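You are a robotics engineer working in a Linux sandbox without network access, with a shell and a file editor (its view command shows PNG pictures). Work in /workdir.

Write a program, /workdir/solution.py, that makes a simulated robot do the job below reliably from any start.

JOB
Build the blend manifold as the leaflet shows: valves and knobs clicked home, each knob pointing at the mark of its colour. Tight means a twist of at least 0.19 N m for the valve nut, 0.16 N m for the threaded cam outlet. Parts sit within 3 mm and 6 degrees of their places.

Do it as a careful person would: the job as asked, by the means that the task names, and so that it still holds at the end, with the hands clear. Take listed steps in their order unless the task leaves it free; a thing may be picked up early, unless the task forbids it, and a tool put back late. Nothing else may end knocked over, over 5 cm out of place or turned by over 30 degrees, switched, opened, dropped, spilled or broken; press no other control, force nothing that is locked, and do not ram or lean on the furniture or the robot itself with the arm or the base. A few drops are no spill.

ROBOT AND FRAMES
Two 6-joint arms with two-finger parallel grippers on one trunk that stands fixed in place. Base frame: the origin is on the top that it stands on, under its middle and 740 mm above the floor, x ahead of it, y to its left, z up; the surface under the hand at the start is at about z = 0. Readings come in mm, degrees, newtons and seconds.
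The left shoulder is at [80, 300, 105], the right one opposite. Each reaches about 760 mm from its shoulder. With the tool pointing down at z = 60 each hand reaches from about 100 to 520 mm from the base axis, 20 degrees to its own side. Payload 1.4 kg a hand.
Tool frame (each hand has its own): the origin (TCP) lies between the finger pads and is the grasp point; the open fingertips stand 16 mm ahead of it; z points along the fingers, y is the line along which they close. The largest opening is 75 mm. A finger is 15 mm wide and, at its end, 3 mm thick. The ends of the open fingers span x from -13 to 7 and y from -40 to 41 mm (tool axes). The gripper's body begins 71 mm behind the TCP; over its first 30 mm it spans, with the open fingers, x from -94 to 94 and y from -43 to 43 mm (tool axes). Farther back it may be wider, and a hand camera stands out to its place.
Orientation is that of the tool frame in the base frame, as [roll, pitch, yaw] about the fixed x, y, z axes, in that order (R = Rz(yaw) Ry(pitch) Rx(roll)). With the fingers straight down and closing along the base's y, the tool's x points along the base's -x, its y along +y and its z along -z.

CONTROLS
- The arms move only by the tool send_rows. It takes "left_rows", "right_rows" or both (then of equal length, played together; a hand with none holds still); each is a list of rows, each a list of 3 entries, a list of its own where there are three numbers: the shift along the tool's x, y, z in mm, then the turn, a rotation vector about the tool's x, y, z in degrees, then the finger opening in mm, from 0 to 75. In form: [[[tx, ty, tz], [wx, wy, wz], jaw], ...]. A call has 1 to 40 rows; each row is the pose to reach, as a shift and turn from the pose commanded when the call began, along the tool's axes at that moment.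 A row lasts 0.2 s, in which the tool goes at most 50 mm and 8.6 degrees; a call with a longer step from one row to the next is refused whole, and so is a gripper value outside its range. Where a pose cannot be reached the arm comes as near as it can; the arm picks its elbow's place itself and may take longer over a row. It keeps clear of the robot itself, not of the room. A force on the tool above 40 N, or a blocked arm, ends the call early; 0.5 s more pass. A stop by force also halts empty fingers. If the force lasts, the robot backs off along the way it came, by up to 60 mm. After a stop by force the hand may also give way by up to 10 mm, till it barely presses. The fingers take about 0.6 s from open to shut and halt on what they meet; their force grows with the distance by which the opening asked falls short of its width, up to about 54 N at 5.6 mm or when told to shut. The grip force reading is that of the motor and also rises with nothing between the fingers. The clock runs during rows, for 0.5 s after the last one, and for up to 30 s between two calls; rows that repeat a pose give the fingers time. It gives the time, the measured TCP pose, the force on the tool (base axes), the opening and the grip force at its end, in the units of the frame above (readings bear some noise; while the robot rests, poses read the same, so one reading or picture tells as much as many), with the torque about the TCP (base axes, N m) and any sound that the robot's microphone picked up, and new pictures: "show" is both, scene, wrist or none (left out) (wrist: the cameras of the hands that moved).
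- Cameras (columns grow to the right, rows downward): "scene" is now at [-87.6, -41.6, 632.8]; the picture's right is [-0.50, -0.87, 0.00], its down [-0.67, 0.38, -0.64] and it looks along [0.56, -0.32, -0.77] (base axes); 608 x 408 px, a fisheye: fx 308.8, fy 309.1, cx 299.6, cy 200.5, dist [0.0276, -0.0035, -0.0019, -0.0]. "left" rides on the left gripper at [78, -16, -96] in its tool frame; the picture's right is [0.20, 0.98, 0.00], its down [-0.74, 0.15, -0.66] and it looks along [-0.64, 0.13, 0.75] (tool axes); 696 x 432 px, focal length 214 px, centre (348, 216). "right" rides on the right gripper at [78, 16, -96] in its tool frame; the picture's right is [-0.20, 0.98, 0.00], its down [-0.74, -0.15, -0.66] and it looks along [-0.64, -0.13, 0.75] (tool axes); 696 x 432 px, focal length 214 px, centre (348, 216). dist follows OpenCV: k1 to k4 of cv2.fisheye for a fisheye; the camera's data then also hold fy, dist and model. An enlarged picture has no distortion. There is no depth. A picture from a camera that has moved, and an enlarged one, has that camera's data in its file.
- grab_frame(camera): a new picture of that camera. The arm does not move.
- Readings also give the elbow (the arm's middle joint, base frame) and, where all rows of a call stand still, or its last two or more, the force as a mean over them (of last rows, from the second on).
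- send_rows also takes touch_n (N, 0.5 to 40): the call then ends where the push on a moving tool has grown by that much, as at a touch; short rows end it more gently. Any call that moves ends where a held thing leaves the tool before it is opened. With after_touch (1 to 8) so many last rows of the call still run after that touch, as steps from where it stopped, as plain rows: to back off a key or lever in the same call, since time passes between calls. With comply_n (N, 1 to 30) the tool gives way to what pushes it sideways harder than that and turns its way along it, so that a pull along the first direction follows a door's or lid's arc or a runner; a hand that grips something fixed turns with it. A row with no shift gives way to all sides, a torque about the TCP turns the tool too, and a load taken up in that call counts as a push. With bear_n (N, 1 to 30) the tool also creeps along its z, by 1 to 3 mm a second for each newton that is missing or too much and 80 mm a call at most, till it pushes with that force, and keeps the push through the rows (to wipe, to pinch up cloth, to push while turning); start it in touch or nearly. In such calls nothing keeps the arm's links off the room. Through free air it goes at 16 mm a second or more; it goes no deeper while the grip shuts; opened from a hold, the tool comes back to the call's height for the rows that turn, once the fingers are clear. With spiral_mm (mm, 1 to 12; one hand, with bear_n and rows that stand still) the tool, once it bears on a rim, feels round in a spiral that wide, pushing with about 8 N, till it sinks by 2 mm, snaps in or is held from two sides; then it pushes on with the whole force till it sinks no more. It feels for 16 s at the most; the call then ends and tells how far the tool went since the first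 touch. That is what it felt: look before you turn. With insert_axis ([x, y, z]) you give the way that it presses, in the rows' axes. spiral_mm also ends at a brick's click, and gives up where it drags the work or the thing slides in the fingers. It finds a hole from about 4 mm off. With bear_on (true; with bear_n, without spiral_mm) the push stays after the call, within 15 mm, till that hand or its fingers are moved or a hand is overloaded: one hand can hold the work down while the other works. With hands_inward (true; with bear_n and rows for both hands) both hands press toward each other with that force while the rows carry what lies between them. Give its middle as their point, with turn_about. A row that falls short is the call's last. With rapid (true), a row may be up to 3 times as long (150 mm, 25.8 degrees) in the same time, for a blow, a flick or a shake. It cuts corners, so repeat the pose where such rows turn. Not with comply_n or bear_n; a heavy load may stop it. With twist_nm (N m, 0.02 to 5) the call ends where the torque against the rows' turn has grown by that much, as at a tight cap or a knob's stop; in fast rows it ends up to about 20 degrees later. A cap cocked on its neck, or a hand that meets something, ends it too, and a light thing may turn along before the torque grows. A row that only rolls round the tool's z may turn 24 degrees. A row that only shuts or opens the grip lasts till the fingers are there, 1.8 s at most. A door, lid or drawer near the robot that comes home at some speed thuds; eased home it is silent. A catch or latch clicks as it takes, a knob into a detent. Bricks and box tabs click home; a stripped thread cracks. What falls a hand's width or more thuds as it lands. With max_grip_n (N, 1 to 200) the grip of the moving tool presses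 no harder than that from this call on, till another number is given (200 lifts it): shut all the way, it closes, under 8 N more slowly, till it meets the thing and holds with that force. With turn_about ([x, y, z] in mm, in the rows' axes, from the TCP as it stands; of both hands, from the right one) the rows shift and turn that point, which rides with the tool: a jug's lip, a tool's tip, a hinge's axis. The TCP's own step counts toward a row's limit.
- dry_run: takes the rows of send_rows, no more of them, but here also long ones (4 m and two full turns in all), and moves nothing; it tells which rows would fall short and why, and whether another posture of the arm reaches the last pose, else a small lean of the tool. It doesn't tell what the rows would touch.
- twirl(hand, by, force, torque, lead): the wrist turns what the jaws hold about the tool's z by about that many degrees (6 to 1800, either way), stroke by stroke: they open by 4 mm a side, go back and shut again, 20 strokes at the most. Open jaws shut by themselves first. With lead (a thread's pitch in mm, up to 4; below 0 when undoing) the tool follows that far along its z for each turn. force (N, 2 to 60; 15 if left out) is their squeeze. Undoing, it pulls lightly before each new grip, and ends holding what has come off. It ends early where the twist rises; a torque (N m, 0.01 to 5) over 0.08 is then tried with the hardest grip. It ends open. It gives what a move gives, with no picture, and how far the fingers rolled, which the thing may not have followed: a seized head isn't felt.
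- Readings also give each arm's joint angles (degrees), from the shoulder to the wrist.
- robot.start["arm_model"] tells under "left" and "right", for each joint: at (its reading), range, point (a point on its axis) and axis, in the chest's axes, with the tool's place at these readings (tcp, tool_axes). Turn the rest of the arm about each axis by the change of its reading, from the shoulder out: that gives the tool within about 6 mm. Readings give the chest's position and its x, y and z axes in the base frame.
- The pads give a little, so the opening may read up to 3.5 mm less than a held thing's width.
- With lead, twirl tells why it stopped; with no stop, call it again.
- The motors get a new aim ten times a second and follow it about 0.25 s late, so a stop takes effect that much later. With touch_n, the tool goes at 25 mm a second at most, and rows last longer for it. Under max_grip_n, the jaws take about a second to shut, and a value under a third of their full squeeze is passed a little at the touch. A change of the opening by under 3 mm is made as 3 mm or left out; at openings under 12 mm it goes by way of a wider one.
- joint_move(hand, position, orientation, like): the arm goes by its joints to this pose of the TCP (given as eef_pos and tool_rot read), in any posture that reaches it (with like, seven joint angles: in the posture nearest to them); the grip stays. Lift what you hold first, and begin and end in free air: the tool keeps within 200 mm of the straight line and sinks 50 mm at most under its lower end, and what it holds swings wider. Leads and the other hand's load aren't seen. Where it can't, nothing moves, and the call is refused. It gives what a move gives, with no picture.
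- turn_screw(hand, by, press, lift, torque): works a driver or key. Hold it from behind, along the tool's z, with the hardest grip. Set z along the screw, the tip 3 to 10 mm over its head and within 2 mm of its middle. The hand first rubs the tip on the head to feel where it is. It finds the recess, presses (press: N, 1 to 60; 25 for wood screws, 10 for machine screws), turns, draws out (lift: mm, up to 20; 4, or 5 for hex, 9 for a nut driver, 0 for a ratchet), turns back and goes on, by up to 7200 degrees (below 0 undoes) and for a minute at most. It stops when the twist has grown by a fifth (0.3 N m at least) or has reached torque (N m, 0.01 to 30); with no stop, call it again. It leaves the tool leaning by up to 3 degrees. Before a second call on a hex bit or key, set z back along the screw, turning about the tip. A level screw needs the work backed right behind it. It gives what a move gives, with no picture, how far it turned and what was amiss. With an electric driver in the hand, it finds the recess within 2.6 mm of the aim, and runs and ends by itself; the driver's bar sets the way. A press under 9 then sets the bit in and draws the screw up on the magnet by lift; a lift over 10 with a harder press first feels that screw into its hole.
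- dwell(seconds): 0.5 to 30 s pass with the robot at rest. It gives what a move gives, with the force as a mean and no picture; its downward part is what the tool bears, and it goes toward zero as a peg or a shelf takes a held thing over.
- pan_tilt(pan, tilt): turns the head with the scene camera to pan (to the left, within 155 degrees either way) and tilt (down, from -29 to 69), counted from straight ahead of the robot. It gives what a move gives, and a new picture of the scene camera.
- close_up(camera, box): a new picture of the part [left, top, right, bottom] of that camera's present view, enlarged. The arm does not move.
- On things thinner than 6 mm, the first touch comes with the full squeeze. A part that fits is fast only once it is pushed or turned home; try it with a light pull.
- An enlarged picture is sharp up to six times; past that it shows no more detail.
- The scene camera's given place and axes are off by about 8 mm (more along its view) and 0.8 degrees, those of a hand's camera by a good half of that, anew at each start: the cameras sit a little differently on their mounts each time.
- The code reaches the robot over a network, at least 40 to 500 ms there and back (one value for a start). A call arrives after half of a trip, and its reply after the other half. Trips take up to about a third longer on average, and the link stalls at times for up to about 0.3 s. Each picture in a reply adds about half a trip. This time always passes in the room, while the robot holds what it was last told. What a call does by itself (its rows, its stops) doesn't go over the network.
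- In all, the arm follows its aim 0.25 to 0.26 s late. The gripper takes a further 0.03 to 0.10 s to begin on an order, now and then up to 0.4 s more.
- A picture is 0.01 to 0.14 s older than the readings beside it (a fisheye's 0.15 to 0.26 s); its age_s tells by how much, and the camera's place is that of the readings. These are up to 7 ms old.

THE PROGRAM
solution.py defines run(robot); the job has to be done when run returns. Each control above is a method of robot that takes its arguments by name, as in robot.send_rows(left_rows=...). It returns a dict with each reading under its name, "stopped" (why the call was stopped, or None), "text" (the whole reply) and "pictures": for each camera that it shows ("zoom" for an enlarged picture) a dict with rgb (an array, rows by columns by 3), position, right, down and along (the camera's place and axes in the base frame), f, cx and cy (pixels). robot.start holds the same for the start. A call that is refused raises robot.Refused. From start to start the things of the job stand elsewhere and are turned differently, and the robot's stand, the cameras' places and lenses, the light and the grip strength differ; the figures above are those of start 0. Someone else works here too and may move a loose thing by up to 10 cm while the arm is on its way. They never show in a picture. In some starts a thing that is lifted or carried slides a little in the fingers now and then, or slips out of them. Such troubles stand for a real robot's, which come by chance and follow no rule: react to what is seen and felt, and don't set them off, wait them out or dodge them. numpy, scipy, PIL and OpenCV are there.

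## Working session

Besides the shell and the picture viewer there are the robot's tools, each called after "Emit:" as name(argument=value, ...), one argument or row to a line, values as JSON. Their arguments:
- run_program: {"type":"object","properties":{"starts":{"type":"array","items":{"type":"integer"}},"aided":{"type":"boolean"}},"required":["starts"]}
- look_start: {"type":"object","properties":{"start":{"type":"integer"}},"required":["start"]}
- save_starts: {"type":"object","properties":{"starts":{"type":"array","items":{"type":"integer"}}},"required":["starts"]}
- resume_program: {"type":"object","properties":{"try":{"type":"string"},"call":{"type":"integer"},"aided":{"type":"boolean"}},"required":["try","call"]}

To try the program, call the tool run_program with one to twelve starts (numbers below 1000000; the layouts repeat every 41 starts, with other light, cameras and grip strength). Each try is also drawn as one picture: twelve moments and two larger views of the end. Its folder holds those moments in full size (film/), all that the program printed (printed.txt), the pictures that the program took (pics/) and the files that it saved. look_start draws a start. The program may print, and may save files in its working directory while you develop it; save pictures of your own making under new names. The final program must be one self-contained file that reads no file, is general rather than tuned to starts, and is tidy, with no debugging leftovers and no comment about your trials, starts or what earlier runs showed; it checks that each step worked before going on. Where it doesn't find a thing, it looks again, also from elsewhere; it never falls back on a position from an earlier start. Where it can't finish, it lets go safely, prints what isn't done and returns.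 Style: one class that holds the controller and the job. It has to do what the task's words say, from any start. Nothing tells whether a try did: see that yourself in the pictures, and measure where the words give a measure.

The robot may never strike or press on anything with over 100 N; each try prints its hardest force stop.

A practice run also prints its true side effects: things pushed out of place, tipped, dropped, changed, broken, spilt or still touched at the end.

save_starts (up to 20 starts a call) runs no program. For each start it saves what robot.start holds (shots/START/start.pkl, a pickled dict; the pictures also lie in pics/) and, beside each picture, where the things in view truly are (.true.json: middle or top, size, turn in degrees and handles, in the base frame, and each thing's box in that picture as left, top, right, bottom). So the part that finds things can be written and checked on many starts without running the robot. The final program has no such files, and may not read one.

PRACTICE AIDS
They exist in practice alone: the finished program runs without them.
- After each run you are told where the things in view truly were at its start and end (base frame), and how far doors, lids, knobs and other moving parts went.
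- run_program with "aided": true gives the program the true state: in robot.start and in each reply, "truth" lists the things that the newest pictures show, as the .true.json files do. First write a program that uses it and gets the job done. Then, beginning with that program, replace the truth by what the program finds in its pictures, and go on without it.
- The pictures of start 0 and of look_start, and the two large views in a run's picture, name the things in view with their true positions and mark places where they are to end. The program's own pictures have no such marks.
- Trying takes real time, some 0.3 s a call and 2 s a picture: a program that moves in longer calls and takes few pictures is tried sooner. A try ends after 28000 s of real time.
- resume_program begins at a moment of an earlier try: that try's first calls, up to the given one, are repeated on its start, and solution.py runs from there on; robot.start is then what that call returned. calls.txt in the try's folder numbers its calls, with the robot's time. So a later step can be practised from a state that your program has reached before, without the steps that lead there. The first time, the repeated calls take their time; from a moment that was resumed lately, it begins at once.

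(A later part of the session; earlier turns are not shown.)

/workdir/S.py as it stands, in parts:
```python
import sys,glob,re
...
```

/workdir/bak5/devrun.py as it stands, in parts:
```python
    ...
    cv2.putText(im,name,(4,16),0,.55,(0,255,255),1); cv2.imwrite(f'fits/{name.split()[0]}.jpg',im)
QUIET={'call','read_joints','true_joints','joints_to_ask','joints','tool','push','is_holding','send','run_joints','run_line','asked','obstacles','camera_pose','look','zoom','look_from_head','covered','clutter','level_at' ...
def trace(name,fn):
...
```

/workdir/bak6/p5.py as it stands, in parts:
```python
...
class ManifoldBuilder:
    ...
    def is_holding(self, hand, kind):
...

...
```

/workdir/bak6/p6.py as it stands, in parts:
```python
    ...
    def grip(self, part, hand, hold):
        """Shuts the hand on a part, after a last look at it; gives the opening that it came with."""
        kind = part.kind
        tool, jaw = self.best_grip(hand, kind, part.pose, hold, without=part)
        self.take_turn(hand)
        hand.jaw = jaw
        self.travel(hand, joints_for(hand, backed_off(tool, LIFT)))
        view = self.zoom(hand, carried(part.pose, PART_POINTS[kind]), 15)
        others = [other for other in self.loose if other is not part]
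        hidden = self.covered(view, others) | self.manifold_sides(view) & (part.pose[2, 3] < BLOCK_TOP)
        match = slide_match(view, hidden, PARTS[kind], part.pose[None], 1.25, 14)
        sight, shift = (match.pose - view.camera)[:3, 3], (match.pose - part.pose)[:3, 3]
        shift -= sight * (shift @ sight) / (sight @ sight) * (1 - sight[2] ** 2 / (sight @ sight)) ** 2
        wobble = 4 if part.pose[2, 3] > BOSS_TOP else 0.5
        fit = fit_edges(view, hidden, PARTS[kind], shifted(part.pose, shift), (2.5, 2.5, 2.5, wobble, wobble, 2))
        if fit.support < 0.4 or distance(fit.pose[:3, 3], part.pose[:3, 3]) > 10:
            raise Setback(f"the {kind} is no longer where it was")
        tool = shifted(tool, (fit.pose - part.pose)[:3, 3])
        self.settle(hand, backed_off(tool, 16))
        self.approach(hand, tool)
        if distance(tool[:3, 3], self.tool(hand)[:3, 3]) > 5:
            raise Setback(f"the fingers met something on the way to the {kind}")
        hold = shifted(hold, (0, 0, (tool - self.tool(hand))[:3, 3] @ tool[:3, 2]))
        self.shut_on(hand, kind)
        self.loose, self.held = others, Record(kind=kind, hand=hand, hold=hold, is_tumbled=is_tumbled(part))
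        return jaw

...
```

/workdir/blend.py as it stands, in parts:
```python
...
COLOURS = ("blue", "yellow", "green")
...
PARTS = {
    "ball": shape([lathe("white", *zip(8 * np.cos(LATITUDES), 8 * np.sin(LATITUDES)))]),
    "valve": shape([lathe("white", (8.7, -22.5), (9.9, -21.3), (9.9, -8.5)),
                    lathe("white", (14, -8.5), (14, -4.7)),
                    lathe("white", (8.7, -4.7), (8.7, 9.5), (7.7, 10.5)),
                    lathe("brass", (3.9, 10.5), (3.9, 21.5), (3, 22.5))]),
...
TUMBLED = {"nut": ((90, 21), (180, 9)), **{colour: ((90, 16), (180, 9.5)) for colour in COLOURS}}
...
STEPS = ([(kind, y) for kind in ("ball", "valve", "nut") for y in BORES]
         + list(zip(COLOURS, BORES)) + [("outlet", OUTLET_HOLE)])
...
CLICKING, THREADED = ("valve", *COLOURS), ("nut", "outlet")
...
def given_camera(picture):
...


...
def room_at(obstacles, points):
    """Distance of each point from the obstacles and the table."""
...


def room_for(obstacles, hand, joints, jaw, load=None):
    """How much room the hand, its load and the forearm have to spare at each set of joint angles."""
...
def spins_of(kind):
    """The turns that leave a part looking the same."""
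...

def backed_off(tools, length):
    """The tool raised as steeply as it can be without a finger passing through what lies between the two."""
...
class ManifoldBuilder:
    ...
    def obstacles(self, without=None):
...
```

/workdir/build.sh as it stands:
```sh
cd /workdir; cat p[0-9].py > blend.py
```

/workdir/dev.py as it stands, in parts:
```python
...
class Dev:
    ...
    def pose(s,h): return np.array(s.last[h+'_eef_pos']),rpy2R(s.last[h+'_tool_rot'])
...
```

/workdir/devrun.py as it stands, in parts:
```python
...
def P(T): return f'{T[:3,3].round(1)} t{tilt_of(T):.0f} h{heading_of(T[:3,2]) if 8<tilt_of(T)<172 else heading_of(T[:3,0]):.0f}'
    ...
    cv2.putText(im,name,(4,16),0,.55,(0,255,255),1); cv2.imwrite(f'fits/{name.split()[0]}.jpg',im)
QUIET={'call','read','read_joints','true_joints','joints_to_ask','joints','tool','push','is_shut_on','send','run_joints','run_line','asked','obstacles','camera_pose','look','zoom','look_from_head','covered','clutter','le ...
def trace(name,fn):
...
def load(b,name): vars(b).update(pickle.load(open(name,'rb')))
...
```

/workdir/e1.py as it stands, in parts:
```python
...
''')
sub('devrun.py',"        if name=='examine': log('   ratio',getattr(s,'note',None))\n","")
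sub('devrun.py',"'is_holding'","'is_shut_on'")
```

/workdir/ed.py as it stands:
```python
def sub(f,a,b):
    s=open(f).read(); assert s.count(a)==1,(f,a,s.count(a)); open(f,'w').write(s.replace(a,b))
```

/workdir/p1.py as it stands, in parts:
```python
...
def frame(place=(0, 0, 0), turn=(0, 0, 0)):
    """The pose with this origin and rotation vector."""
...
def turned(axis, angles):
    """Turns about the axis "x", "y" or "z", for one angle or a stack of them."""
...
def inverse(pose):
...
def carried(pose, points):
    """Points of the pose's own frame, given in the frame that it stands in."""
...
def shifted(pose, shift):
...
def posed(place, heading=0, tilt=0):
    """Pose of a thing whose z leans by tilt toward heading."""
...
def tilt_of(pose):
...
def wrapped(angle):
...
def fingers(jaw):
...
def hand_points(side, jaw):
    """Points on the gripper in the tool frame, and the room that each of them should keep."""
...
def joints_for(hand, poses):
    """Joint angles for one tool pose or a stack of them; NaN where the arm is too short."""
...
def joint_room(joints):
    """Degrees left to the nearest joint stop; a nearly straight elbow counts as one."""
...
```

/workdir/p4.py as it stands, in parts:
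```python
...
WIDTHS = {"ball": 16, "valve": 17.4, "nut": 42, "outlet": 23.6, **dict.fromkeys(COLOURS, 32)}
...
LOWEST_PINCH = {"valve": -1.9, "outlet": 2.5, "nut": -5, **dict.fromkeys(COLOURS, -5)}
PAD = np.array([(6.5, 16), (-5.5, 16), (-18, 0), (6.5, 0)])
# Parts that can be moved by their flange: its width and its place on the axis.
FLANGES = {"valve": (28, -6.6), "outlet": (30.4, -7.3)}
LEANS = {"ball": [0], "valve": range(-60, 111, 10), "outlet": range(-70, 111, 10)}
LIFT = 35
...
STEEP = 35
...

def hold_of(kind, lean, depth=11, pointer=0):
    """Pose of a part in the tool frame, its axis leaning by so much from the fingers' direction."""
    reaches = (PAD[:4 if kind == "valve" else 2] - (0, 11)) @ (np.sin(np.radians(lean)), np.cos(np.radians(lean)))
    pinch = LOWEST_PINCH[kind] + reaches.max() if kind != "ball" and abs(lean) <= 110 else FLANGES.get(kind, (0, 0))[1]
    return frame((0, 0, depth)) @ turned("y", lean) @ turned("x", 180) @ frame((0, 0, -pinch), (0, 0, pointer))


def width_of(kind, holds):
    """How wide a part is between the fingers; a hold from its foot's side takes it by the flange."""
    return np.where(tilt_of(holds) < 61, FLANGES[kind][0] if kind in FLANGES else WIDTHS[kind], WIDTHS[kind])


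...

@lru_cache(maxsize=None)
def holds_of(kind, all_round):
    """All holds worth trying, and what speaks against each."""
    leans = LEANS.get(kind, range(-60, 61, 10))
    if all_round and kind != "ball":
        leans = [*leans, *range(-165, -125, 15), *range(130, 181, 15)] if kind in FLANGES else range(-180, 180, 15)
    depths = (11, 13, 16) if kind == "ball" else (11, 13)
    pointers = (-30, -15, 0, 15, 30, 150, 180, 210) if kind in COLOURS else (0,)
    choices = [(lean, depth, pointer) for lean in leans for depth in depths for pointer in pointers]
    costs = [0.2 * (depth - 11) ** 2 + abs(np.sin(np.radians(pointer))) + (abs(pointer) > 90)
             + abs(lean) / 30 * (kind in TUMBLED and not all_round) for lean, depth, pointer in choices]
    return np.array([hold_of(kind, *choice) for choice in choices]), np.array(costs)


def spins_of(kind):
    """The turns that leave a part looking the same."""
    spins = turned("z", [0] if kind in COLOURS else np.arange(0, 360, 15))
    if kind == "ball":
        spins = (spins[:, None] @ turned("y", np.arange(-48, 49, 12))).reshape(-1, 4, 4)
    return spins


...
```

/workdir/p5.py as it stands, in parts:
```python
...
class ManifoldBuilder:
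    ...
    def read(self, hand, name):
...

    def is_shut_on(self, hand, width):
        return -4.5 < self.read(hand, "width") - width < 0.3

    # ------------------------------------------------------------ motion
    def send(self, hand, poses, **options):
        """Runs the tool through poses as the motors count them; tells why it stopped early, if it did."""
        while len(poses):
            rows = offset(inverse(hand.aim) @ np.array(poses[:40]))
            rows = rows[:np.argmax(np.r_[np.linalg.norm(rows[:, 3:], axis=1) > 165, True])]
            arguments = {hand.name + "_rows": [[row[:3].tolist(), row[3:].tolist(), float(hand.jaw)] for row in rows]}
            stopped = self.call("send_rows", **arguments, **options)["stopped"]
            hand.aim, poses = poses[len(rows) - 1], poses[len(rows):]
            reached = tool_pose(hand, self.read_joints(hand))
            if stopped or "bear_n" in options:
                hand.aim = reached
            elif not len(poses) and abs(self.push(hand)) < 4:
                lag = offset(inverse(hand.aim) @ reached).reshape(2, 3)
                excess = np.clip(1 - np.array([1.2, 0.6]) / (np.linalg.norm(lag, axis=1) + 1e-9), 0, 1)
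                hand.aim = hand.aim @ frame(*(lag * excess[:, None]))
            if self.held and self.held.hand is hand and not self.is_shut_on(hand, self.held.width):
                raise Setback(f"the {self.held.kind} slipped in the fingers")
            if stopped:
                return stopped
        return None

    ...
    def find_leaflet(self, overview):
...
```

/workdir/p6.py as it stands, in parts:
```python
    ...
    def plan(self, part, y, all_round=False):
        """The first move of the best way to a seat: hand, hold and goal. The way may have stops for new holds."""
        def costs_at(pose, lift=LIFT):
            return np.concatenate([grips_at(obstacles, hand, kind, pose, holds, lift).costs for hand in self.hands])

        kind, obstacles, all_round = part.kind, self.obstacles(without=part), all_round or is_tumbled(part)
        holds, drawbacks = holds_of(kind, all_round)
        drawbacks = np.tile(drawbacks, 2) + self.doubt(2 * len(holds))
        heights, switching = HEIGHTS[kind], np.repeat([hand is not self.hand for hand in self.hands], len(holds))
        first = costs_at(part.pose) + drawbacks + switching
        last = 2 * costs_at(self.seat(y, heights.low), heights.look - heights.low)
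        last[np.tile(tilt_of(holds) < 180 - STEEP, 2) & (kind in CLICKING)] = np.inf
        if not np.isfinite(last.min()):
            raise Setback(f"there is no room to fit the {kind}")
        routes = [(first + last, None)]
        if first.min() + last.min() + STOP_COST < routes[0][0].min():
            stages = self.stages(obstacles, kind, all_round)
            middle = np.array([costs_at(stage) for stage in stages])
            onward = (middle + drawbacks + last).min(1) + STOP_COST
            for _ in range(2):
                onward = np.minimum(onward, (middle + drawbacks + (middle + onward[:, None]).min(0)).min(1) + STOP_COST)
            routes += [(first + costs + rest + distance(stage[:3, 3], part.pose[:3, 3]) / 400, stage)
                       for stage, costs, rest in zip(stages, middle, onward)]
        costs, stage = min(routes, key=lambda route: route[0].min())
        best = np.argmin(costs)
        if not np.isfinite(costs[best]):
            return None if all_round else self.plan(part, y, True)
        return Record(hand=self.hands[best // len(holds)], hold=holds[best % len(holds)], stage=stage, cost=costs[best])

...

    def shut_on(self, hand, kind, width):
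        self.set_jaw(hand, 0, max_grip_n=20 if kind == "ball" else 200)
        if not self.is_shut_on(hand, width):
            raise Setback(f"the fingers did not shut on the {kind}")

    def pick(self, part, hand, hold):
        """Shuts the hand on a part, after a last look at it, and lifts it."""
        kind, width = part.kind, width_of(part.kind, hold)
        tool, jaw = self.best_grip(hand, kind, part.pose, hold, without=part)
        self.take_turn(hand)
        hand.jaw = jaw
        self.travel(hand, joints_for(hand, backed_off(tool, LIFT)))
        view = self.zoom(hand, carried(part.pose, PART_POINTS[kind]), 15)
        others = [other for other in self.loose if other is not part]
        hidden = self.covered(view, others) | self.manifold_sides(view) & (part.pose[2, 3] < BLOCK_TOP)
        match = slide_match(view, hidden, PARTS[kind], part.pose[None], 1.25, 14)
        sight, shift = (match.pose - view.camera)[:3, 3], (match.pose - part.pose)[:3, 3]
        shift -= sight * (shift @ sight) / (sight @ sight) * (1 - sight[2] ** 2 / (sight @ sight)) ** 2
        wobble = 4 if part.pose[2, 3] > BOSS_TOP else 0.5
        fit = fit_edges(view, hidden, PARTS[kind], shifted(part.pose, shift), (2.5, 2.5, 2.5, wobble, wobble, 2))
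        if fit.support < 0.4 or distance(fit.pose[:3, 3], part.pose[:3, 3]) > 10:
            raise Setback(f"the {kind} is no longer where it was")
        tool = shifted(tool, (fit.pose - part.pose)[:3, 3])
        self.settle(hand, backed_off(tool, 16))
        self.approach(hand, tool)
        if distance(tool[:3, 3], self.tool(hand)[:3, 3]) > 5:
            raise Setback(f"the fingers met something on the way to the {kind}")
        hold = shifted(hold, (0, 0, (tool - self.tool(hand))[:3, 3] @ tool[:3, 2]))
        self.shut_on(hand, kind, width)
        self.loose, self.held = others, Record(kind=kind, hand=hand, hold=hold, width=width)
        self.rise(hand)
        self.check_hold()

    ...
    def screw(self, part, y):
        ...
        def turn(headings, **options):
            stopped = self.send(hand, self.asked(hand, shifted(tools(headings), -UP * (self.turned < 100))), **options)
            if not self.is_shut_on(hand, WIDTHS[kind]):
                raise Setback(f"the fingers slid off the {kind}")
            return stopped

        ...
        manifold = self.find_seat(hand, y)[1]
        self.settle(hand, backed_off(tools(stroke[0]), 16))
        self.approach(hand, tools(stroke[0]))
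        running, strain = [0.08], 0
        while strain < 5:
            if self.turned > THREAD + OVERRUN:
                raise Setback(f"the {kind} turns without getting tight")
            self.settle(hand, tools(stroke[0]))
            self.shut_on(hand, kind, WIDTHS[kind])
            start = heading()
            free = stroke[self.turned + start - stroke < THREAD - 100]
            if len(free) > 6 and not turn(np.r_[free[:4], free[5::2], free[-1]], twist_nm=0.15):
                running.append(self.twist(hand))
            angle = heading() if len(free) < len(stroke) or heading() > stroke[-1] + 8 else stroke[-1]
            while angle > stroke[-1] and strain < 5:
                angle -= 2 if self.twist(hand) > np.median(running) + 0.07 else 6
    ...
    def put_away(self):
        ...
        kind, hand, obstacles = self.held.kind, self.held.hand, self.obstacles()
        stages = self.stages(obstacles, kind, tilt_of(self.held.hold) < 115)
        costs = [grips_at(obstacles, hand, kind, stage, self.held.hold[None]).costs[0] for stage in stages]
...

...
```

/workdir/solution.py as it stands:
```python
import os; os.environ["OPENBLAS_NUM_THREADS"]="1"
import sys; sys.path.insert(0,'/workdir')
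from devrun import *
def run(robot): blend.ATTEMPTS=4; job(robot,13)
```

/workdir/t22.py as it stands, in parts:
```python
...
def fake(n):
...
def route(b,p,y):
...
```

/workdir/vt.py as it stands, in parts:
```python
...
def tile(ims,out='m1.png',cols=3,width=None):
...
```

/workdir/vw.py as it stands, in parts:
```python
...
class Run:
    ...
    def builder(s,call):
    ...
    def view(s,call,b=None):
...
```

```bash
cd /workdir && cat > e2.py <<'EOF'
from ed import sub
sub('p4.py','''# Parts that can be moved by their flange: its width and its place on the axis.
FLANGES = {"valve": (28, -6.6), "outlet": (30.4, -7.3)}
''','''FLANGES = {"valve": -6.6, "outlet": -7.3}
''')
sub('p4.py','FLANGES.get(kind, (0, 0))[1]','FLANGES.get(kind, 0)')
sub('p4.py','''    return frame((0, 0, depth)) @ turned("y", lean) @ turned("x", 180) @ frame((0, 0, -pinch), (0, 0, pointer))
''','''    hold = frame((0, 0, depth)) @ turned("y", lean) @ turned("x", 180) @ frame((0, 0, -pinch), (0, 0, pointer))
    across = carried(hold, PARTS[kind].points)[:, 1]
    return shifted(hold, (0, -(across.min() + across.max()) / 2, 0))
''')
sub('p4.py','''    return np.where(tilt_of(holds) < 61, FLANGES[kind][0] if kind in FLANGES else WIDTHS[kind], WIDTHS[kind])
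''','''    whole = np.ptp(carried(holds, PARTS[kind].points)[..., 1], axis=-1).round()
    return np.where((tilt_of(holds) > 61) & (kind in FLANGES), WIDTHS[kind], whole)
''')
s=open('p4.py').read(); a=s.index('@lru_cache(maxsize=None)\ndef holds_of'); b=s.index('def spins_of')
open('p4.py','w').write(s[:a]+'''@lru_cache(maxsize=None)
def holds_of(kind, all_round):
    """The holds worth trying, and what speaks against each; all_round adds those that only serve to move a part."""
    leans = LEANS.get(kind, range(-60, 61, 10))
    depths = (11, 13, 16) if kind == "ball" else (11, 13)
    pointers = (-30, -15, 0, 15, 30, 150, 180, 210) if kind in COLOURS else (0,)
    choices = [(lean, depth, pointer) for lean in leans for depth in depths for pointer in pointers]
    if all_round and kind != "ball":
        steps = range(130, 231, 10) if kind in FLANGES else range(75, 286, 15)
        choices += [(wrapped(lean), 12, pointer) for lean in steps for pointer in pointers]
    if all_round and kind in COLOURS:
        choices += [(lean, 12, side * pointer) for lean in range(-55, 56, 10) for side in (-1, 1) for pointer in (45, 80, 100, 135)]
    costs = [0.2 * (depth - 11) ** 2 + abs(np.sin(np.radians(pointer))) + (abs(pointer) > 90)
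             + min(abs(lean), 60) / 30 * (kind in TUMBLED) for lean, depth, pointer in choices]
    return np.array([hold_of(kind, *choice) for choice in choices]), np.array(costs)


'''+s[b:])
sub('p5.py','''    def is_shut_on(self, hand, width):
        return -4.5 < self.read(hand, "width") - width < 0.3
''','''    def is_holding(self, hand, kind, hold):
        return WIDTHS[kind] - 4.5 < self.read(hand, "width") < width_of(kind, hold) + 0.3
''')
sub('p5.py','not self.is_shut_on(hand, self.held.width)','not self.is_holding(**vars(self.held))')
sub('p6.py','''    def shut_on(self, hand, kind, width):''','''    def shut_on(self, hand, kind, hold):''')
sub('p6.py','if not self.is_shut_on(hand, width):','if not self.is_holding(hand, kind, hold):')
sub('p6.py','kind, width = part.kind, width_of(part.kind, hold)','kind = part.kind')
sub('p6.py','self.shut_on(hand, kind, width)','self.shut_on(hand, kind, hold)')
sub('p6.py',', hold=hold, width=width)',', hold=hold)')
sub('p6.py','self.is_shut_on(hand, WIDTHS[kind])','self.is_holding(hand, kind, hold)')
sub('p6.py','self.shut_on(hand, kind, WIDTHS[kind])','self.shut_on(hand, kind, hold)')
sub('p6.py','self.is_shut_on(hand, self.held.width)','self.is_holding(**vars(self.held))')
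sub('p6.py','''        last[np.tile(tilt_of(holds) < 180 - STEEP, 2) & (kind in CLICKING)] = np.inf
''','''        is_unfit = (tilt_of(holds) < 180 - STEEP) & (kind in CLICKING) | (width_of(kind, holds) > WIDTHS[kind])
        last[np.tile(is_unfit, 2)] = np.inf
''')
sub('devrun.py',"'is_shut_on'","'is_holding'")
EOF
python e2.py && sh build.sh && cat > t45.py <<'EOF'
from t22 import *
from vw import Run
def state(run,call):
    r=Run(run); b=r.builder(call); b.setbacks=0; b.kind=None; ov=r.view(min(r.pics),b)[2]; ov.source=given_camera(__import__('json').load(open(r.pics[min(r.pics)][:-3]+'json'))); b.find_leaflet(ov); return b
if __name__=='__main__':
  b=state('040_start15',320)
  for p in list(b.loose):
    t0=time.time(); q=copy.copy(p); b.loose=[o for o in b.loose if o is not p]; print(P(p.pose),route(b,q,[y for k,y in STEPS if k==p.kind][-1]),round(time.time()-t0)); b.loose.append(p)
  b=state('040_start9',330); b.loose=[p for p in b.loose if p.kind!='valve']; print(route(b,Record(kind='valve',pose=posed((526.9,-95.2,11.5),66,111)),-37.5))
  b=state('040_start4',330); b.loose=[p for p in b.loose if p.kind!='ball' and p.pose[2,3]<40]; print(route(b,Record(kind='ball',pose=posed((543.5,132.2,8.2))),-37.5))
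  b=state('040_start1',380); b.loose=[p for p in b.loose if p.kind!='valve']; print(route(b,Record(kind='valve',pose=posed((510,-79,12),180,111)),-37.5))
EOF
python t45.py; python t22.py 24
```

```text
[ 325.1 -330.2    9.6] t0 h0 nut0:R20(2) 0
[ 394.8 -422.3    9.4] t0 h0 nut0:R20(2) 0
[ 689.6 -384.8    9.2] t0 h0 nut0:R50(8) 0
[ 689.7 -476.2    9.7] t0 h145 blu0:R50(13)>0>R10 2
[ 613.  -213.9    9.4] t0 h-57 yel0:R30(13)>0>R20 2
[ 686.9 -293.8    9.5] t0 h-18 gre0:R40(14)>0>R20 2
[375.5 129.4  11.7] t112 h-16 val112:L130(16)>110>L90>72>R-30 7
[386.7 200.6  13.2] t96 h-56 out96:L110(13)>96>R-50 3
val111:R130(15)>110>L90>72>R-30
bal0:L-0(9)
val111:NONE[510. -79.]
24 13s blu0:NONE[ 719. -342.] gre0:R40(16)>0>R20
```

```bash
cd /workdir && cat > t46.py <<'EOF'
from t45 import *
def diag(b,part,leans,hands=None,pointer=0):
    ob=b.obstacles(part)
    for h in hands or b.hands:
        for lean in leans:
            H=hold_of(part.kind,lean,12,pointer); T=part.pose@spins_of(part.kind)@inverse(H); q=joints_for(h,T); reach=np.minimum(joint_room(q),joint_room(joints_for(h,backed_off(T,35))))
            ok=(abs(T[:,2,1])<.57)&(tilt_of(T)>100)&(reach>-50)
            if not ok.any(): continue
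            room=room_for(ob,h,q[ok],width_of(part.kind,H)+9); i=np.argmax(np.minimum(reach[ok]-3,room+1)); pts,mg=hand_points(h.side,26); w=room_at(ob,carried(T[ok][i],pts))-mg
            print(h.name,lean,'tilt',round(180-tilt_of(T[ok][i])),'reach',reach[ok][i].round(1),q[ok][i].round(),'room',room[i].round(1),pts[w.argmin()].round(),carried(T[ok][i],pts[w.argmin()]).round())
if __name__=='__main__':
    b=state('040_start1',380); b.loose=[p for p in b.loose if p.kind!='valve']; print(P(b.leaflet),P(b.manifold)); diag(b,Record(kind='valve',pose=posed((510,-79,12),180,111)),(60,70,80,90,100,110),b.hands[1:])
    b=fake(24); p=[p for p in b.loose if p.kind=='blue'][0]; print(P(p.pose))
    for pointer in (0,80,180,-80): diag(b,p,(45,50,55),b.hands[1:],pointer)
    p.kind='nut'; diag(b,p,(40,45,50,55,60),b.hands[1:])
EOF
python t46.py
```

```text
[ 531.2 -233.4    0. ] t0 h-2 [ 358.7 -245.     0. ] t0 h1
right 60 tilt 59 reach -31.6 [  45.   41.  105.   12.  146. -150.] room -62.8 [-91.  21. -58.] [390. -90.  -9.]
right 70 tilt 50 reach -22.0 [  44.   43.   92.   35.  140. -140.] room -40.1 [-90.  37. -52.] [389. -96.  13.]
right 80 tilt 43 reach -16.2 [  43.   47.   78.   54.  133. -134.] room -14.7 [  2. -13.  16.] [511. -69.   2.]
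right 90 tilt 36 reach -12.8 [  41.   54.   61.   72.  125. -131.] room -15.1 [  2. -13.  16.] [512. -70.   2.]
right 100 tilt 18 reach -22.1 [  36.   47.   66.   67.  108. -140.] room -13.7 [  2. -13.  16.] [508. -68.   3.]
right 110 tilt 14 reach -22.2 [  34.   58.   45.   85.  102. -140.] room -14.8 [  2. -13.  16.] [506. -68.   2.]
[ 719. -342.   10.] t0 h-109
right 50 tilt 50 reach 11.2 [-3. 60. 51. 20. 95.  4.] room -41.3 [ 100.   -1. -108.] [ 564. -323.   14.]
right 55 tilt 55 reach 18.1 [-3. 56. 63.  7. 95.  4.] room -54.9 [ 100.   -1. -108.] [ 564. -323.    0.]
right 50 tilt 50 reach 8.9 [ -6.  62.  47.  23.  77. -11.] room -5.4 [  80.   33. -127.] [ 558. -340.   41.]
right 55 tilt 55 reach 9.4 [-10.  63.  48.  21.  62. -23.] room -8.9 [ 100.   -1. -108.] [ 580. -411.    0.]
right 60 tilt 60 reach 16.0 [-10.  60.  58.   9.  59. -20.] room -22.5 [ 100.   -1. -108.] [ 581. -410.  -13.]
```

```bash
cd /workdir && cat > e3.py <<'EOF'
from ed import sub
sub('p4.py','''    pinch = LOWEST_PINCH[kind] + reaches.max() if kind != "ball" and abs(lean) <= 110 else FLANGES.get(kind, 0)
''','''    pinch = LOWEST_PINCH[kind] + reaches.max() if kind != "ball" and is_from_top(lean) else FLANGES.get(kind, 0)
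''')
sub('p4.py','''def hold_of(kind''','''def lean_of(holds):
    return np.degrees(np.arctan2(-holds[..., 0, 2], -holds[..., 2, 2]))


def is_from_top(lean):
    """Whether the fingers can stay above a part's flange at this lean."""
    return (lean > -77) & (lean < 120)


def hold_of(kind''')
sub('p4.py','''    """How wide a part is between the fingers; a hold from its foot's side takes it by the flange."""
''','''    """How wide a part is between the fingers."""
''')
sub('p4.py','(tilt_of(holds) > 61) & (kind in FLANGES)','is_from_top(lean_of(holds)) & (kind in FLANGES)')
sub('p4.py','range(130, 231, 10) if kind in FLANGES','range(130, 276, 12) if kind in FLANGES')
sub('p6.py','is_unfit = (tilt_of(holds) < 180 - STEEP) & (kind in CLICKING)','is_unfit = (abs(lean_of(holds)) > STEEP) & (kind in CLICKING)')
sub('p6.py','tilt_of(self.held.hold) < 115','abs(lean_of(self.held.hold)) > 65')
EOF
python e3.py && sh build.sh && python t45.py | tail -4; cp stub_job.txt solution.py; free -m | head -2
```

```text
[386.7 200.6  13.2] t96 h-56 out96:L110(13)>96>R-50 3
val111:R130(15)>110>L90>72>R-30
bal0:L-0(9)
val111:NONE[510. -79.]
               total        used        free      shared  buff/cache   available
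Mem:            3984         420        3437          13         362        3563
```

```bash
cd /workdir && cat > t47.py <<'EOF'
from t46 import *
b=state('040_start1',380); b.loose=[p for p in b.loose if p.kind!='valve']; diag(b,Record(kind='valve',pose=posed((510,-79,12),180,111)),(-60,-86,-98,-110,-122),b.hands)
EOF
python t47.py
```

```text
left -60 tilt 59 reach 40.5 [ 41.  37. 103. -17.  99.  39.] room -17.9 [ 2. 13. 16.] [506. -70.  -1.]
left -86 tilt 29 reach 6.0 [38. 60. 41. 51. 93. 35.] room -13.3 [ 6. 13. 16.] [513. -68.   5.]
right -60 tilt 51 reach 42.0 [ 33.  27. 110.  -2. 115.  23.] room -10.9 [ 100.   -1. -108.] [346. -80.   7.]
right -86 tilt 29 reach 26.5 [22. 38. 80. 34. 85. 21.] room -2.7 [ 6. 13. 16.] [511. -65.  11.]
right -98 tilt 19 reach 12.7 [21. 51. 55. 57. 80. 19.] room -19.2 [-90. -37. -52.] [ 594. -128.   86.]
```

Emit:
run_program(
  starts=[1,4,5,6,8,9,10,11,15,24],
)

```text
start 1: the program ran to its end; ended at 2292 s after 1068 calls; force stops 0; side effects: none; picture: runs/041_start1/film.png
truly, at the start (base frame, mm): check ball middle [469.0, 109.0, 8.0], turned -34.0 degrees; check ball middle [479.0, -218.0, 8.0], turned 141.0 degrees; metering valve middle [418.0, 141.0, 14.0], turned 65.0 degrees; valve nut middle [454.0, -550.0, 9.0], turned 38.0 degrees; blue knob middle [474.0, -649.0, 10.0], turned -72.0 degrees; metering valve middle [425.0, 79.0, 14.0], turned -13.0 degrees; yellow knob middle [367.0, -589.0, 10.0], turned 26.0 degrees; metering valve middle [479.0, -55.0, 12.0], turned -88.0 degrees; valve nut middle [160.0, -724.0, 9.0], turned -14.0 degrees; green knob middle [192.0, -601.0, 10.0], turned 106.0 degrees; threaded cam outlet middle [237.0, 131.0, 14.0], turned -32.0 degrees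; manifold parts board middle [330.0, 45.0, 9.0], turned -90.0 degrees
truly, at the end (base frame, mm): metering valve middle [350.0, -217.0, 70.0], turned 126.0 degrees; valve nut middle [350.0, -217.0, 60.0], turned 75.0 degrees; blue knob middle [345.0, -142.0, 90.0], turned -90.0 degrees; metering valve middle [350.0, -142.0, 70.0], turned 160.0 degrees; valve nut middle [350.0, -292.0, 60.0], turned 146.0 degrees; yellow knob middle [345.0, -217.0, 90.0], turned -90.0 degrees; metering valve middle [350.0, -292.0, 70.0], turned -110.0 degrees; valve nut middle [350.0, -142.0, 60.0], turned -171.0 degrees; green knob middle [345.0, -292.0, 90.0], turned -90.0 degrees; threaded cam outlet middle [350.0, -365.0, 59.0], turned 135.0 degrees

start 4: the program ran to its end; ended at 1965 s after 1111 calls; force stops 0; side effects: none; picture: runs/041_start4/film.png
truly, at the start (base frame, mm): check ball middle [428.0, 139.0, 17.0], turned 17.0 degrees; check ball middle [438.0, -46.0, 8.0], turned 60.0 degrees; check ball middle [374.0, -72.0, 8.0], turned 135.0 degrees; metering valve middle [201.0, 225.0, 14.0], turned 2.0 degrees; valve nut middle [553.0, -395.0, 9.0], turned -126.0 degrees; blue knob middle [190.0, -534.0, 10.0], turned -129.0 degrees; metering valve middle [432.0, 182.0, 20.0], turned 34.0 degrees; valve nut middle [368.0, -344.0, 9.0], turned 35.0 degrees; yellow knob middle [470.0, -363.0, 10.0], turned -43.0 degrees; metering valve middle [218.0, 44.0, 14.0], turned -1.0 degrees; valve nut middle [510.0, -521.0, 9.0], turned -55.0 degrees; green knob middle [421.0, -467.0, 10.0], turned 52.0 degrees; threaded cam outlet middle [251.0, 296.0, 14.0], turned -15.0 degrees; manifold parts board middle [388.0, 159.0, 9.0],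 turned -95.0 degrees; leaflet middle [595.0, -95.0, 133.0], turned -93.0 degrees
truly, at the end (base frame, mm): metering valve middle [300.0, -117.0, 70.0], turned 120.0 degrees; valve nut middle [300.0, -192.0, 60.0], turned -30.0 degrees; blue knob middle [295.0, -42.0, 90.0], turned -90.0 degrees; metering valve middle [300.0, -192.0, 70.0], turned 101.0 degrees; valve nut middle [300.0, -42.0, 60.0], turned -174.0 degrees; yellow knob middle [295.0, -117.0, 90.0], turned -90.0 degrees; valve nut middle [300.0, -117.0, 60.0], turned 25.0 degrees; green knob middle [295.0, -192.0, 90.0], turned -90.0 degrees; threaded cam outlet middle [300.0, -265.0, 59.0], turned 152.0 degrees

start 5: the program ran to its end; ended at 2242 s after 1062 calls; force stops 0; side effects: none; picture: runs/041_start5/film.png
truly, at the start (base frame, mm): check ball middle [464.0, 44.0, 8.0], turned -35.0 degrees; check ball middle [490.0, 54.0, 8.0], turned 176.0 degrees; metering valve middle [313.0, 262.0, 12.0], turned 12.0 degrees; valve nut middle [173.0, -412.0, 9.0], turned -55.0 degrees; blue knob middle [563.0, -583.0, 10.0], turned 119.0 degrees; metering valve middle [414.0, 3.0, 12.0], turned -147.0 degrees; valve nut middle [210.0, -331.0, 9.0], turned 45.0 degrees; yellow knob middle [472.0, -412.0, 10.0], turned 15.0 degrees; metering valve middle [248.0, -40.0, 14.0], turned -53.0 degrees; valve nut middle [322.0, -536.0, 9.0], turned 54.0 degrees; green knob middle [397.0, -472.0, 10.0], turned -9.0 degrees; threaded cam outlet middle [485.0, 102.0, 14.0], turned 49.0 degrees; manifold parts board middle [294.0, 81.0, 9.0], turned -100.0 degrees
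truly, at the end (base frame, mm): metering valve middle [350.0, -217.0, 70.0], turned 117.0 degrees; valve nut middle [350.0, -142.0, 60.0], turned 147.0 degrees; blue knob middle [345.0, -142.0, 90.0], turned -90.0 degrees; metering valve middle [350.0, -292.0, 70.0], turned -145.0 degrees; valve nut middle [350.0, -292.0, 60.0], turned 111.0 degrees; yellow knob middle [345.0, -217.0, 90.0], turned -90.0 degrees; metering valve middle [350.0, -142.0, 70.0], turned 117.0 degrees; valve nut middle [350.0, -217.0, 60.0], turned -167.0 degrees; green knob middle [345.0, -292.0, 90.0], turned -90.0 degrees; threaded cam outlet middle [350.0, -365.0, 59.0], turned 139.0 degrees

start 6: the program ran to its end; ended at 1894 s after 976 calls; force stops 0; side effects: none; picture: runs/041_start6/film.png
truly, at the start (base frame, mm): check ball middle [378.0, 56.0, 17.0], turned 45.0 degrees; check ball middle [439.0, -160.0, 8.0], turned 148.0 degrees; metering valve middle [384.0, 196.0, 12.0], turned 88.0 degrees; valve nut middle [248.0, -293.0, 9.0], turned -3.0 degrees; blue knob middle [334.0, -682.0, 10.0], turned 46.0 degrees; metering valve middle [225.0, 40.0, 14.0], turned 69.0 degrees; valve nut middle [344.0, -542.0, 9.0], turned 76.0 degrees; yellow knob middle [231.0, -363.0, 10.0], turned -118.0 degrees; metering valve middle [277.0, -81.0, 12.0], turned 128.0 degrees; valve nut middle [471.0, -330.0, 9.0], turned 52.0 degrees; green knob middle [407.0, -477.0, 10.0], turned -105.0 degrees; threaded cam outlet middle [478.0, -252.0, 14.0], turned -80.0 degrees; manifold parts board middle [348.0, 63.0, 9.0], turned -104.0 degrees; leaflet middle [638.0, -143.0, 133.0], turned -91.0 degrees
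truly, at the end (base frame, mm): metering valve middle [350.0, -292.0, 70.0], turned 13.0 degrees; valve nut middle [350.0, -142.0, 60.0], turned 93.0 degrees; blue knob middle [345.0, -142.0, 90.0], turned -90.0 degrees; valve nut middle [350.0, -217.0, 60.0], turned -111.0 degrees; yellow knob middle [345.0, -217.0, 90.0], turned -90.0 degrees; metering valve middle [350.0, -217.0, 70.0], turned 137.0 degrees; valve nut middle [350.0, -292.0, 60.0], turned 159.0 degrees; green knob middle [345.0, -292.0, 90.0], turned -90.0 degrees; threaded cam outlet middle [480.0, -255.0, 14.0], turned -80.0 degrees; leaflet middle [638.0, -143.0, 133.0], turned -91.0 degrees; manifold parts board middle [352.0, 67.0, 9.0], turned -112.0 degrees

start 8: the program ran to its end; ended at 1654 s after 829 calls; force stops 0; side effects: none; picture: runs/041_start8/film.png
truly, at the start (base frame, mm): metering valve middle [358.0, 197.0, 11.0], turned -124.0 degrees; valve nut middle [217.0, -285.0, 9.0], turned -106.0 degrees; blue knob middle [502.0, -615.0, 10.0], turned -165.0 degrees; metering valve middle [258.0, -9.0, 16.0], turned -131.0 degrees; valve nut middle [452.0, -420.0, 9.0], turned 94.0 degrees; yellow knob middle [515.0, -524.0, 10.0], turned -64.0 degrees; metering valve middle [348.0, -65.0, 12.0], turned -17.0 degrees; valve nut middle [235.0, -656.0, 9.0], turned 14.0 degrees; green knob middle [273.0, -565.0, 10.0], turned -167.0 degrees; threaded cam outlet middle [393.0, 211.0, 14.0], turned -50.0 degrees; leaflet middle [660.0, -277.0, 133.0], turned -92.0 degrees; manifold parts board middle [330.0, 45.0, 9.0], turned -90.0 degrees
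truly, at the end (base frame, mm): metering valve middle [350.0, -292.0, 70.0], turned -18.0 degrees; valve nut middle [350.0, -292.0, 60.0], turned -9.0 degrees; blue knob middle [345.0, -142.0, 90.0], turned -90.0 degrees; metering valve middle [350.0, -142.0, 70.0], turned -101.0 degrees; valve nut middle [350.0, -217.0, 60.0], turned -100.0 degrees; yellow knob middle [346.0, -217.0, 90.0], turned -91.0 degrees; metering valve middle [350.0, -217.0, 70.0], turned 82.0 degrees; valve nut middle [350.0, -142.0, 60.0], turned -126.0 degrees; green knob middle [345.0, -292.0, 90.0], turned -90.0 degrees; threaded cam outlet middle [350.0, -365.0, 59.0], turned 140.0 degrees

start 9: the program ran to its end; ended at 2155 s after 1058 calls; force stops 0; side effects: none; picture: runs/041_start9/film.png
truly, at the start (base frame, mm): check ball middle [509.0, 18.0, 8.0], turned 176.0 degrees; check ball middle [506.0, -123.0, 8.0], turned -114.0 degrees; metering valve middle [213.0, 175.0, 14.0], turned -105.0 degrees; valve nut middle [459.0, -312.0, 9.0], turned 123.0 degrees; blue knob middle [322.0, -432.0, 10.0], turned -34.0 degrees; metering valve middle [396.0, 162.0, 32.0], turned 89.0 degrees; valve nut middle [190.0, -346.0, 9.0], turned -102.0 degrees; yellow knob middle [398.0, -374.0, 10.0], turned 87.0 degrees; metering valve middle [326.0, 37.0, 14.0], turned -164.0 degrees; valve nut middle [305.0, -525.0, 9.0], turned 58.0 degrees; green knob middle [467.0, -382.0, 10.0], turned 53.0 degrees; threaded cam outlet middle [495.0, -46.0, 14.0], turned 17.0 degrees; manifold parts board middle [368.0, 162.0, 9.0], turned -91.0 degrees; leaflet middle [650.0, -144.0, 133.0], turned -92.0 degrees
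truly, at the end (base frame, mm): metering valve middle [350.0, -192.0, 70.0], turned 126.0 degrees; valve nut middle [350.0, -192.0, 60.0], turned -126.0 degrees; blue knob middle [345.0, -42.0, 90.0], turned -90.0 degrees; metering valve middle [350.0, -42.0, 70.0], turned 116.0 degrees; valve nut middle [350.0, -117.0, 60.0], turned 139.0 degrees; yellow knob middle [346.0, -117.0, 90.0], turned -91.0 degrees; metering valve middle [350.0, -117.0, 70.0], turned 120.0 degrees; valve nut middle [350.0, -42.0, 60.0], turned -162.0 degrees; green knob middle [345.0, -192.0, 90.0], turned -90.0 degrees; threaded cam outlet middle [350.0, -265.0, 59.0], turned 155.0 degrees

start 10: the program ran to its end; ended at 1374 s after 734 calls; force stops 0; side effects: none; picture: runs/041_start10/film.png
truly, at the start (base frame, mm): metering valve middle [331.0, 309.0, 14.0], turned -23.0 degrees; valve nut middle [154.0, -176.0, 9.0], turned -149.0 degrees; blue knob middle [401.0, -490.0, 10.0], turned 112.0 degrees; metering valve middle [371.0, 220.0, 14.0], turned -58.0 degrees; yellow knob middle [189.0, -274.0, 10.0], turned -124.0 degrees; metering valve middle [472.0, 165.0, 12.0], turned 138.0 degrees; valve nut middle [174.0, -513.0, 9.0], turned -72.0 degrees; green knob middle [380.0, -401.0, 10.0], turned -83.0 degrees; threaded cam outlet middle [378.0, -37.0, 14.0], turned 32.0 degrees; leaflet middle [579.0, -185.0, 133.0], turned -80.0 degrees; manifold parts board middle [230.0, 169.0, 9.0], turned -63.0 degrees
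truly, at the end (base frame, mm): metering valve middle [300.0, 8.0, 70.0], turned 83.0 degrees; valve nut middle [300.0, -142.0, 60.0], turned 8.0 degrees; blue knob middle [295.0, 8.0, 90.0], turned -90.0 degrees; metering valve middle [300.0, -67.0, 70.0], turned -148.0 degrees; valve nut middle [300.0, -67.0, 60.0], turned -21.0 degrees; yellow knob middle [189.0, -274.0, 10.0], turned -124.0 degrees; metering valve middle [300.0, -142.0, 70.0], turned 169.0 degrees; valve nut middle [300.0, 8.0, 60.0], turned 85.0 degrees; green knob middle [380.0, -401.0, 10.0], turned -83.0 degrees; threaded cam outlet middle [378.0, -37.0, 14.0], turned 32.0 degrees; leaflet middle [579.0, -185.0, 133.0], turned -80.0 degrees; manifold parts board middle [230.0, 169.0, 9.0], turned -63.0 degrees

start 11: the program ran to its end; ended at 2277 s after 1158 calls; force stops 0; side effects: none; picture: runs/041_start11/film.png
truly, at the start (base frame, mm): check ball middle [349.0, 186.0, 8.0], turned 40.0 degrees; check ball middle [257.0, -342.0, 8.0], turned -105.0 degrees; metering valve middle [455.0, 104.0, 14.0], turned -156.0 degrees; valve nut middle [165.0, -435.0, 9.0], turned -98.0 degrees; metering valve middle [439.0, -5.0, 12.0], turned -173.0 degrees; valve nut middle [254.0, -742.0, 9.0], turned -163.0 degrees; yellow knob middle [474.0, -459.0, 10.0], turned 58.0 degrees; metering valve middle [345.0, -9.0, 12.0], turned -81.0 degrees; valve nut middle [164.0, -358.0, 9.0], turned 98.0 degrees; green knob middle [506.0, -578.0, 10.0], turned 144.0 degrees; threaded cam outlet middle [483.0, -180.0, 14.0], turned 64.0 degrees; manifold parts board middle [201.0, -7.0, 9.0], turned -91.0 degrees; leaflet middle [650.0, -282.0, 133.0], turned -87.0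 degrees
truly, at the end (base frame, mm): check ball middle [348.0, -292.0, 34.0], turned -90.0 degrees; metering valve middle [350.0, -142.0, 70.0], turned 107.0 degrees; valve nut middle [350.0, -292.0, 60.0], turned 59.0 degrees; blue knob middle [345.0, -142.0, 90.0], turned -90.0 degrees; metering valve middle [350.0, -292.0, 70.0], turned -139.0 degrees; valve nut middle [350.0, -142.0, 60.0], turned -96.0 degrees; yellow knob middle [346.0, -217.0, 90.0], turned -91.0 degrees; metering valve middle [350.0, -217.0, 70.0], turned -53.0 degrees; valve nut middle [350.0, -217.0, 60.0], turned 107.0 degrees; green knob middle [345.0, -292.0, 90.0], turned -90.0 degrees; threaded cam outlet middle [350.0, -365.0, 59.0], turned 141.0 degrees

start 15: the program ran to its end; ended at 1710 s after 890 calls; force stops 0; side effects: none; picture: runs/041_start15/film.png
truly, at the start (base frame, mm): check ball middle [157.0, 204.0, 8.0], turned 36.0 degrees; metering valve middle [238.0, 145.0, 11.0], turned -38.0 degrees; valve nut middle [323.0, -329.0, 9.0], turned 167.0 degrees; metering valve middle [274.0, 163.0, 14.0], turned 47.0 degrees; valve nut middle [689.0, -383.0, 9.0], turned -140.0 degrees; yellow knob middle [613.0, -216.0, 10.0], turned 26.0 degrees; metering valve middle [373.0, 131.0, 12.0], turned -17.0 degrees; valve nut middle [393.0, -421.0, 9.0], turned -38.0 degrees; green knob middle [690.0, -294.0, 10.0], turned 74.0 degrees; threaded cam outlet middle [384.0, 202.0, 14.0], turned 32.0 degrees; manifold parts board middle [211.0, 33.0, 9.0], turned -44.0 degrees; leaflet middle [647.0, 10.0, 133.0], turned -38.0 degrees
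truly, at the end (base frame, mm): metering valve middle [401.0, -118.0, 70.0], turned 34.0 degrees; valve nut middle [401.0, -118.0, 60.0], turned -100.0 degrees; blue knob middle [345.0, -68.0, 90.0], turned -45.0 degrees; metering valve middle [348.0, -65.0, 70.0], turned -121.0 degrees; valve nut middle [454.0, -171.0, 60.0], turned -78.0 degrees; yellow knob middle [398.0, -121.0, 90.0], turned -45.0 degrees; metering valve middle [454.0, -171.0, 70.0], turned -122.0 degrees; valve nut middle [348.0, -65.0, 60.0], turned 131.0 degrees; green knob middle [451.0, -174.0, 90.0], turned -45.0 degrees; threaded cam outlet middle [506.0, -223.0, 59.0], turned 167.0 degrees

start 24: the program ran to its end; ended at 2161 s after 1125 calls; force stops 0; side effects: none; picture: runs/041_start24/film.png
truly, at the start (base frame, mm): check ball middle [356.0, 127.0, 8.0], turned -66.0 degrees; metering valve middle [238.0, 192.0, 14.0], turned 47.0 degrees; valve nut middle [437.0, -311.0, 9.0], turned 40.0 degrees; blue knob middle [719.0, -342.0, 10.0], turned -19.0 degrees; metering valve middle [306.0, 159.0, 14.0], turned 78.0 degrees; valve nut middle [609.0, -535.0, 9.0], turned 9.0 degrees; yellow knob middle [589.0, -144.0, 10.0], turned -169.0 degrees; metering valve middle [311.0, 34.0, 12.0], turned 108.0 degrees; valve nut middle [380.0, -355.0, 9.0], turned -84.0 degrees; green knob middle [631.0, -332.0, 10.0], turned 168.0 degrees; threaded cam outlet middle [370.0, 49.0, 14.0], turned 36.0 degrees; manifold parts board middle [189.0, 69.0, 9.0], turned -46.0 degrees; leaflet middle [666.0, -5.0, 133.0], turned -43.0 degrees
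truly, at the end (base frame, mm): metering valve middle [401.0, -118.0, 70.0], turned -106.0 degrees; valve nut middle [401.0, -118.0, 60.0], turned 105.0 degrees; blue knob middle [345.0, -68.0, 90.0], turned -45.0 degrees; metering valve middle [348.0, -65.0, 70.0], turned 50.0 degrees; valve nut middle [454.0, -171.0, 60.0], turned 74.0 degrees; yellow knob middle [398.0, -121.0, 90.0], turned -45.0 degrees; metering valve middle [454.0, -171.0, 70.0], turned -108.0 degrees; valve nut middle [348.0, -65.0, 60.0], turned 70.0 degrees; green knob middle [451.0, -174.0, 90.0], turned -45.0 degrees; threaded cam outlet middle [506.0, -223.0, 59.0], turned 168.0 degrees
```

```bash
cd /workdir
python S.py 041 | cut -c1-200
```

```text
041_start1 |0@94 |1@120 |2@142 |3@166 set_d 
      [325 the valve does not go onto its seat.] put_a set_d set_d |4@424 set_d |5@511 set_d |6@566 |7@660 |8@751 
      [756 the nut is no longer where it was.] |9@873 |10@903 set_d |11@947 |12@972 DONE real 2682@1066
041_start4 |0@94 |1@116 |2@146 |3@188 set_d 
      [371 the valve does not go onto its seat.] put_a set_d put_a set_d set_d |4@455 set_d |5@527 set_d |6@585 |7@684 |8@774 |9@867 |10@893 |11@920 |12@946 DONE real 2253@1109
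041_start5 |0@94 |1@118 |2@146 |3@168 set_d |4@215 set_d 
      [387 the valve does not go onto its seat.] put_a set_d |5@447 set_d |6@507 |7@625 |8@744 |9@838 set_d |10@888 |11@912 |12@938 set_d DONE real 2520@1060
041_start6 |0@93 |1@117 |2@144 
      [152 the fingers did not shut on the ball.] |3@196 set_d |4@245 
      [254 the fingers met something on the way to the valve.] set_d |5@322 set_d set_d |6@406 |7@526 |8@639 |9@796 set_d |10@841 |11@865 |12@892 
      [900 the fingers did not shut on the outlet.] 
      [930 the fingers did not shut on the outlet.] 
      [943 the fingers did not shut on the outlet.] 
      [974 the fingers did not shut on the outlet.] FAILED Traceback (most@976 blend.Setback: a step has failed again and again
041_start8 |0@94 |1@118 |2@139 |3@162 set_d 
      [184 there is no clear way.] |4@229 
      [242 the valve slipped in the fingers.] set_d |5@313 set_d set_d |6@380 |7@474 |8@563 |9@656 |10@685 |11@710 |12@734 DONE real 1868@827
041_start9 |0@94 |1@118 |2@147 |3@190 |4@225 set_d |5@283 set_d 
      [429 the valve does not go onto its seat.] put_a set_d set_d |6@528 |7@635 |8@731 |9@854 |10@879 |11@907 set_d |12@957 DONE real 2467@1056
041_start10 |0@92 |1@115 |2@141 |3@168 set_d |4@220 set_d |5@264 set_d |6@309 |7@404 |8@503 |9@594 |10@619 
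      [629 the hand does not get to its place.] 
      [662 the hand does not get to its place.] 
      [698 the hand does not get to its place.] 
      [732 the hand does not get to its place.] FAILED Traceback (most@734 blend.Setback: a step has failed again and again
041_start11 |0@93 |1@117 |2@140 |3@182 set_d |4@247 set_d |5@383 set_d |6@518 |7@669 |8@768 |9@887 |10@914 set_d |11@960 
      [965 the green is no longer where it was.] |12@1016 
      [1021 the outlet is no longer where it was.] set_d DONE real 2685@1156
041_start15 |0@92 |1@114 |2@140 |3@162 set_d |4@224 set_d |5@284 set_d |6@328 |7@420 |8@511 |9@607 set_d |10@651 set_d |11@696 
      [701 the green is no longer where it was.] set_d |12@766 set_d DONE real 2023@888
041_start24 |0@92 |1@119 |2@151 |3@189 set_d |4@266 set_d |5@368 set_d |6@573 |7@667 |8@762 |9@862 set_d |10@909 set_d |11@959 set_d |12@1005 set_d DONE real 2560@1123
```

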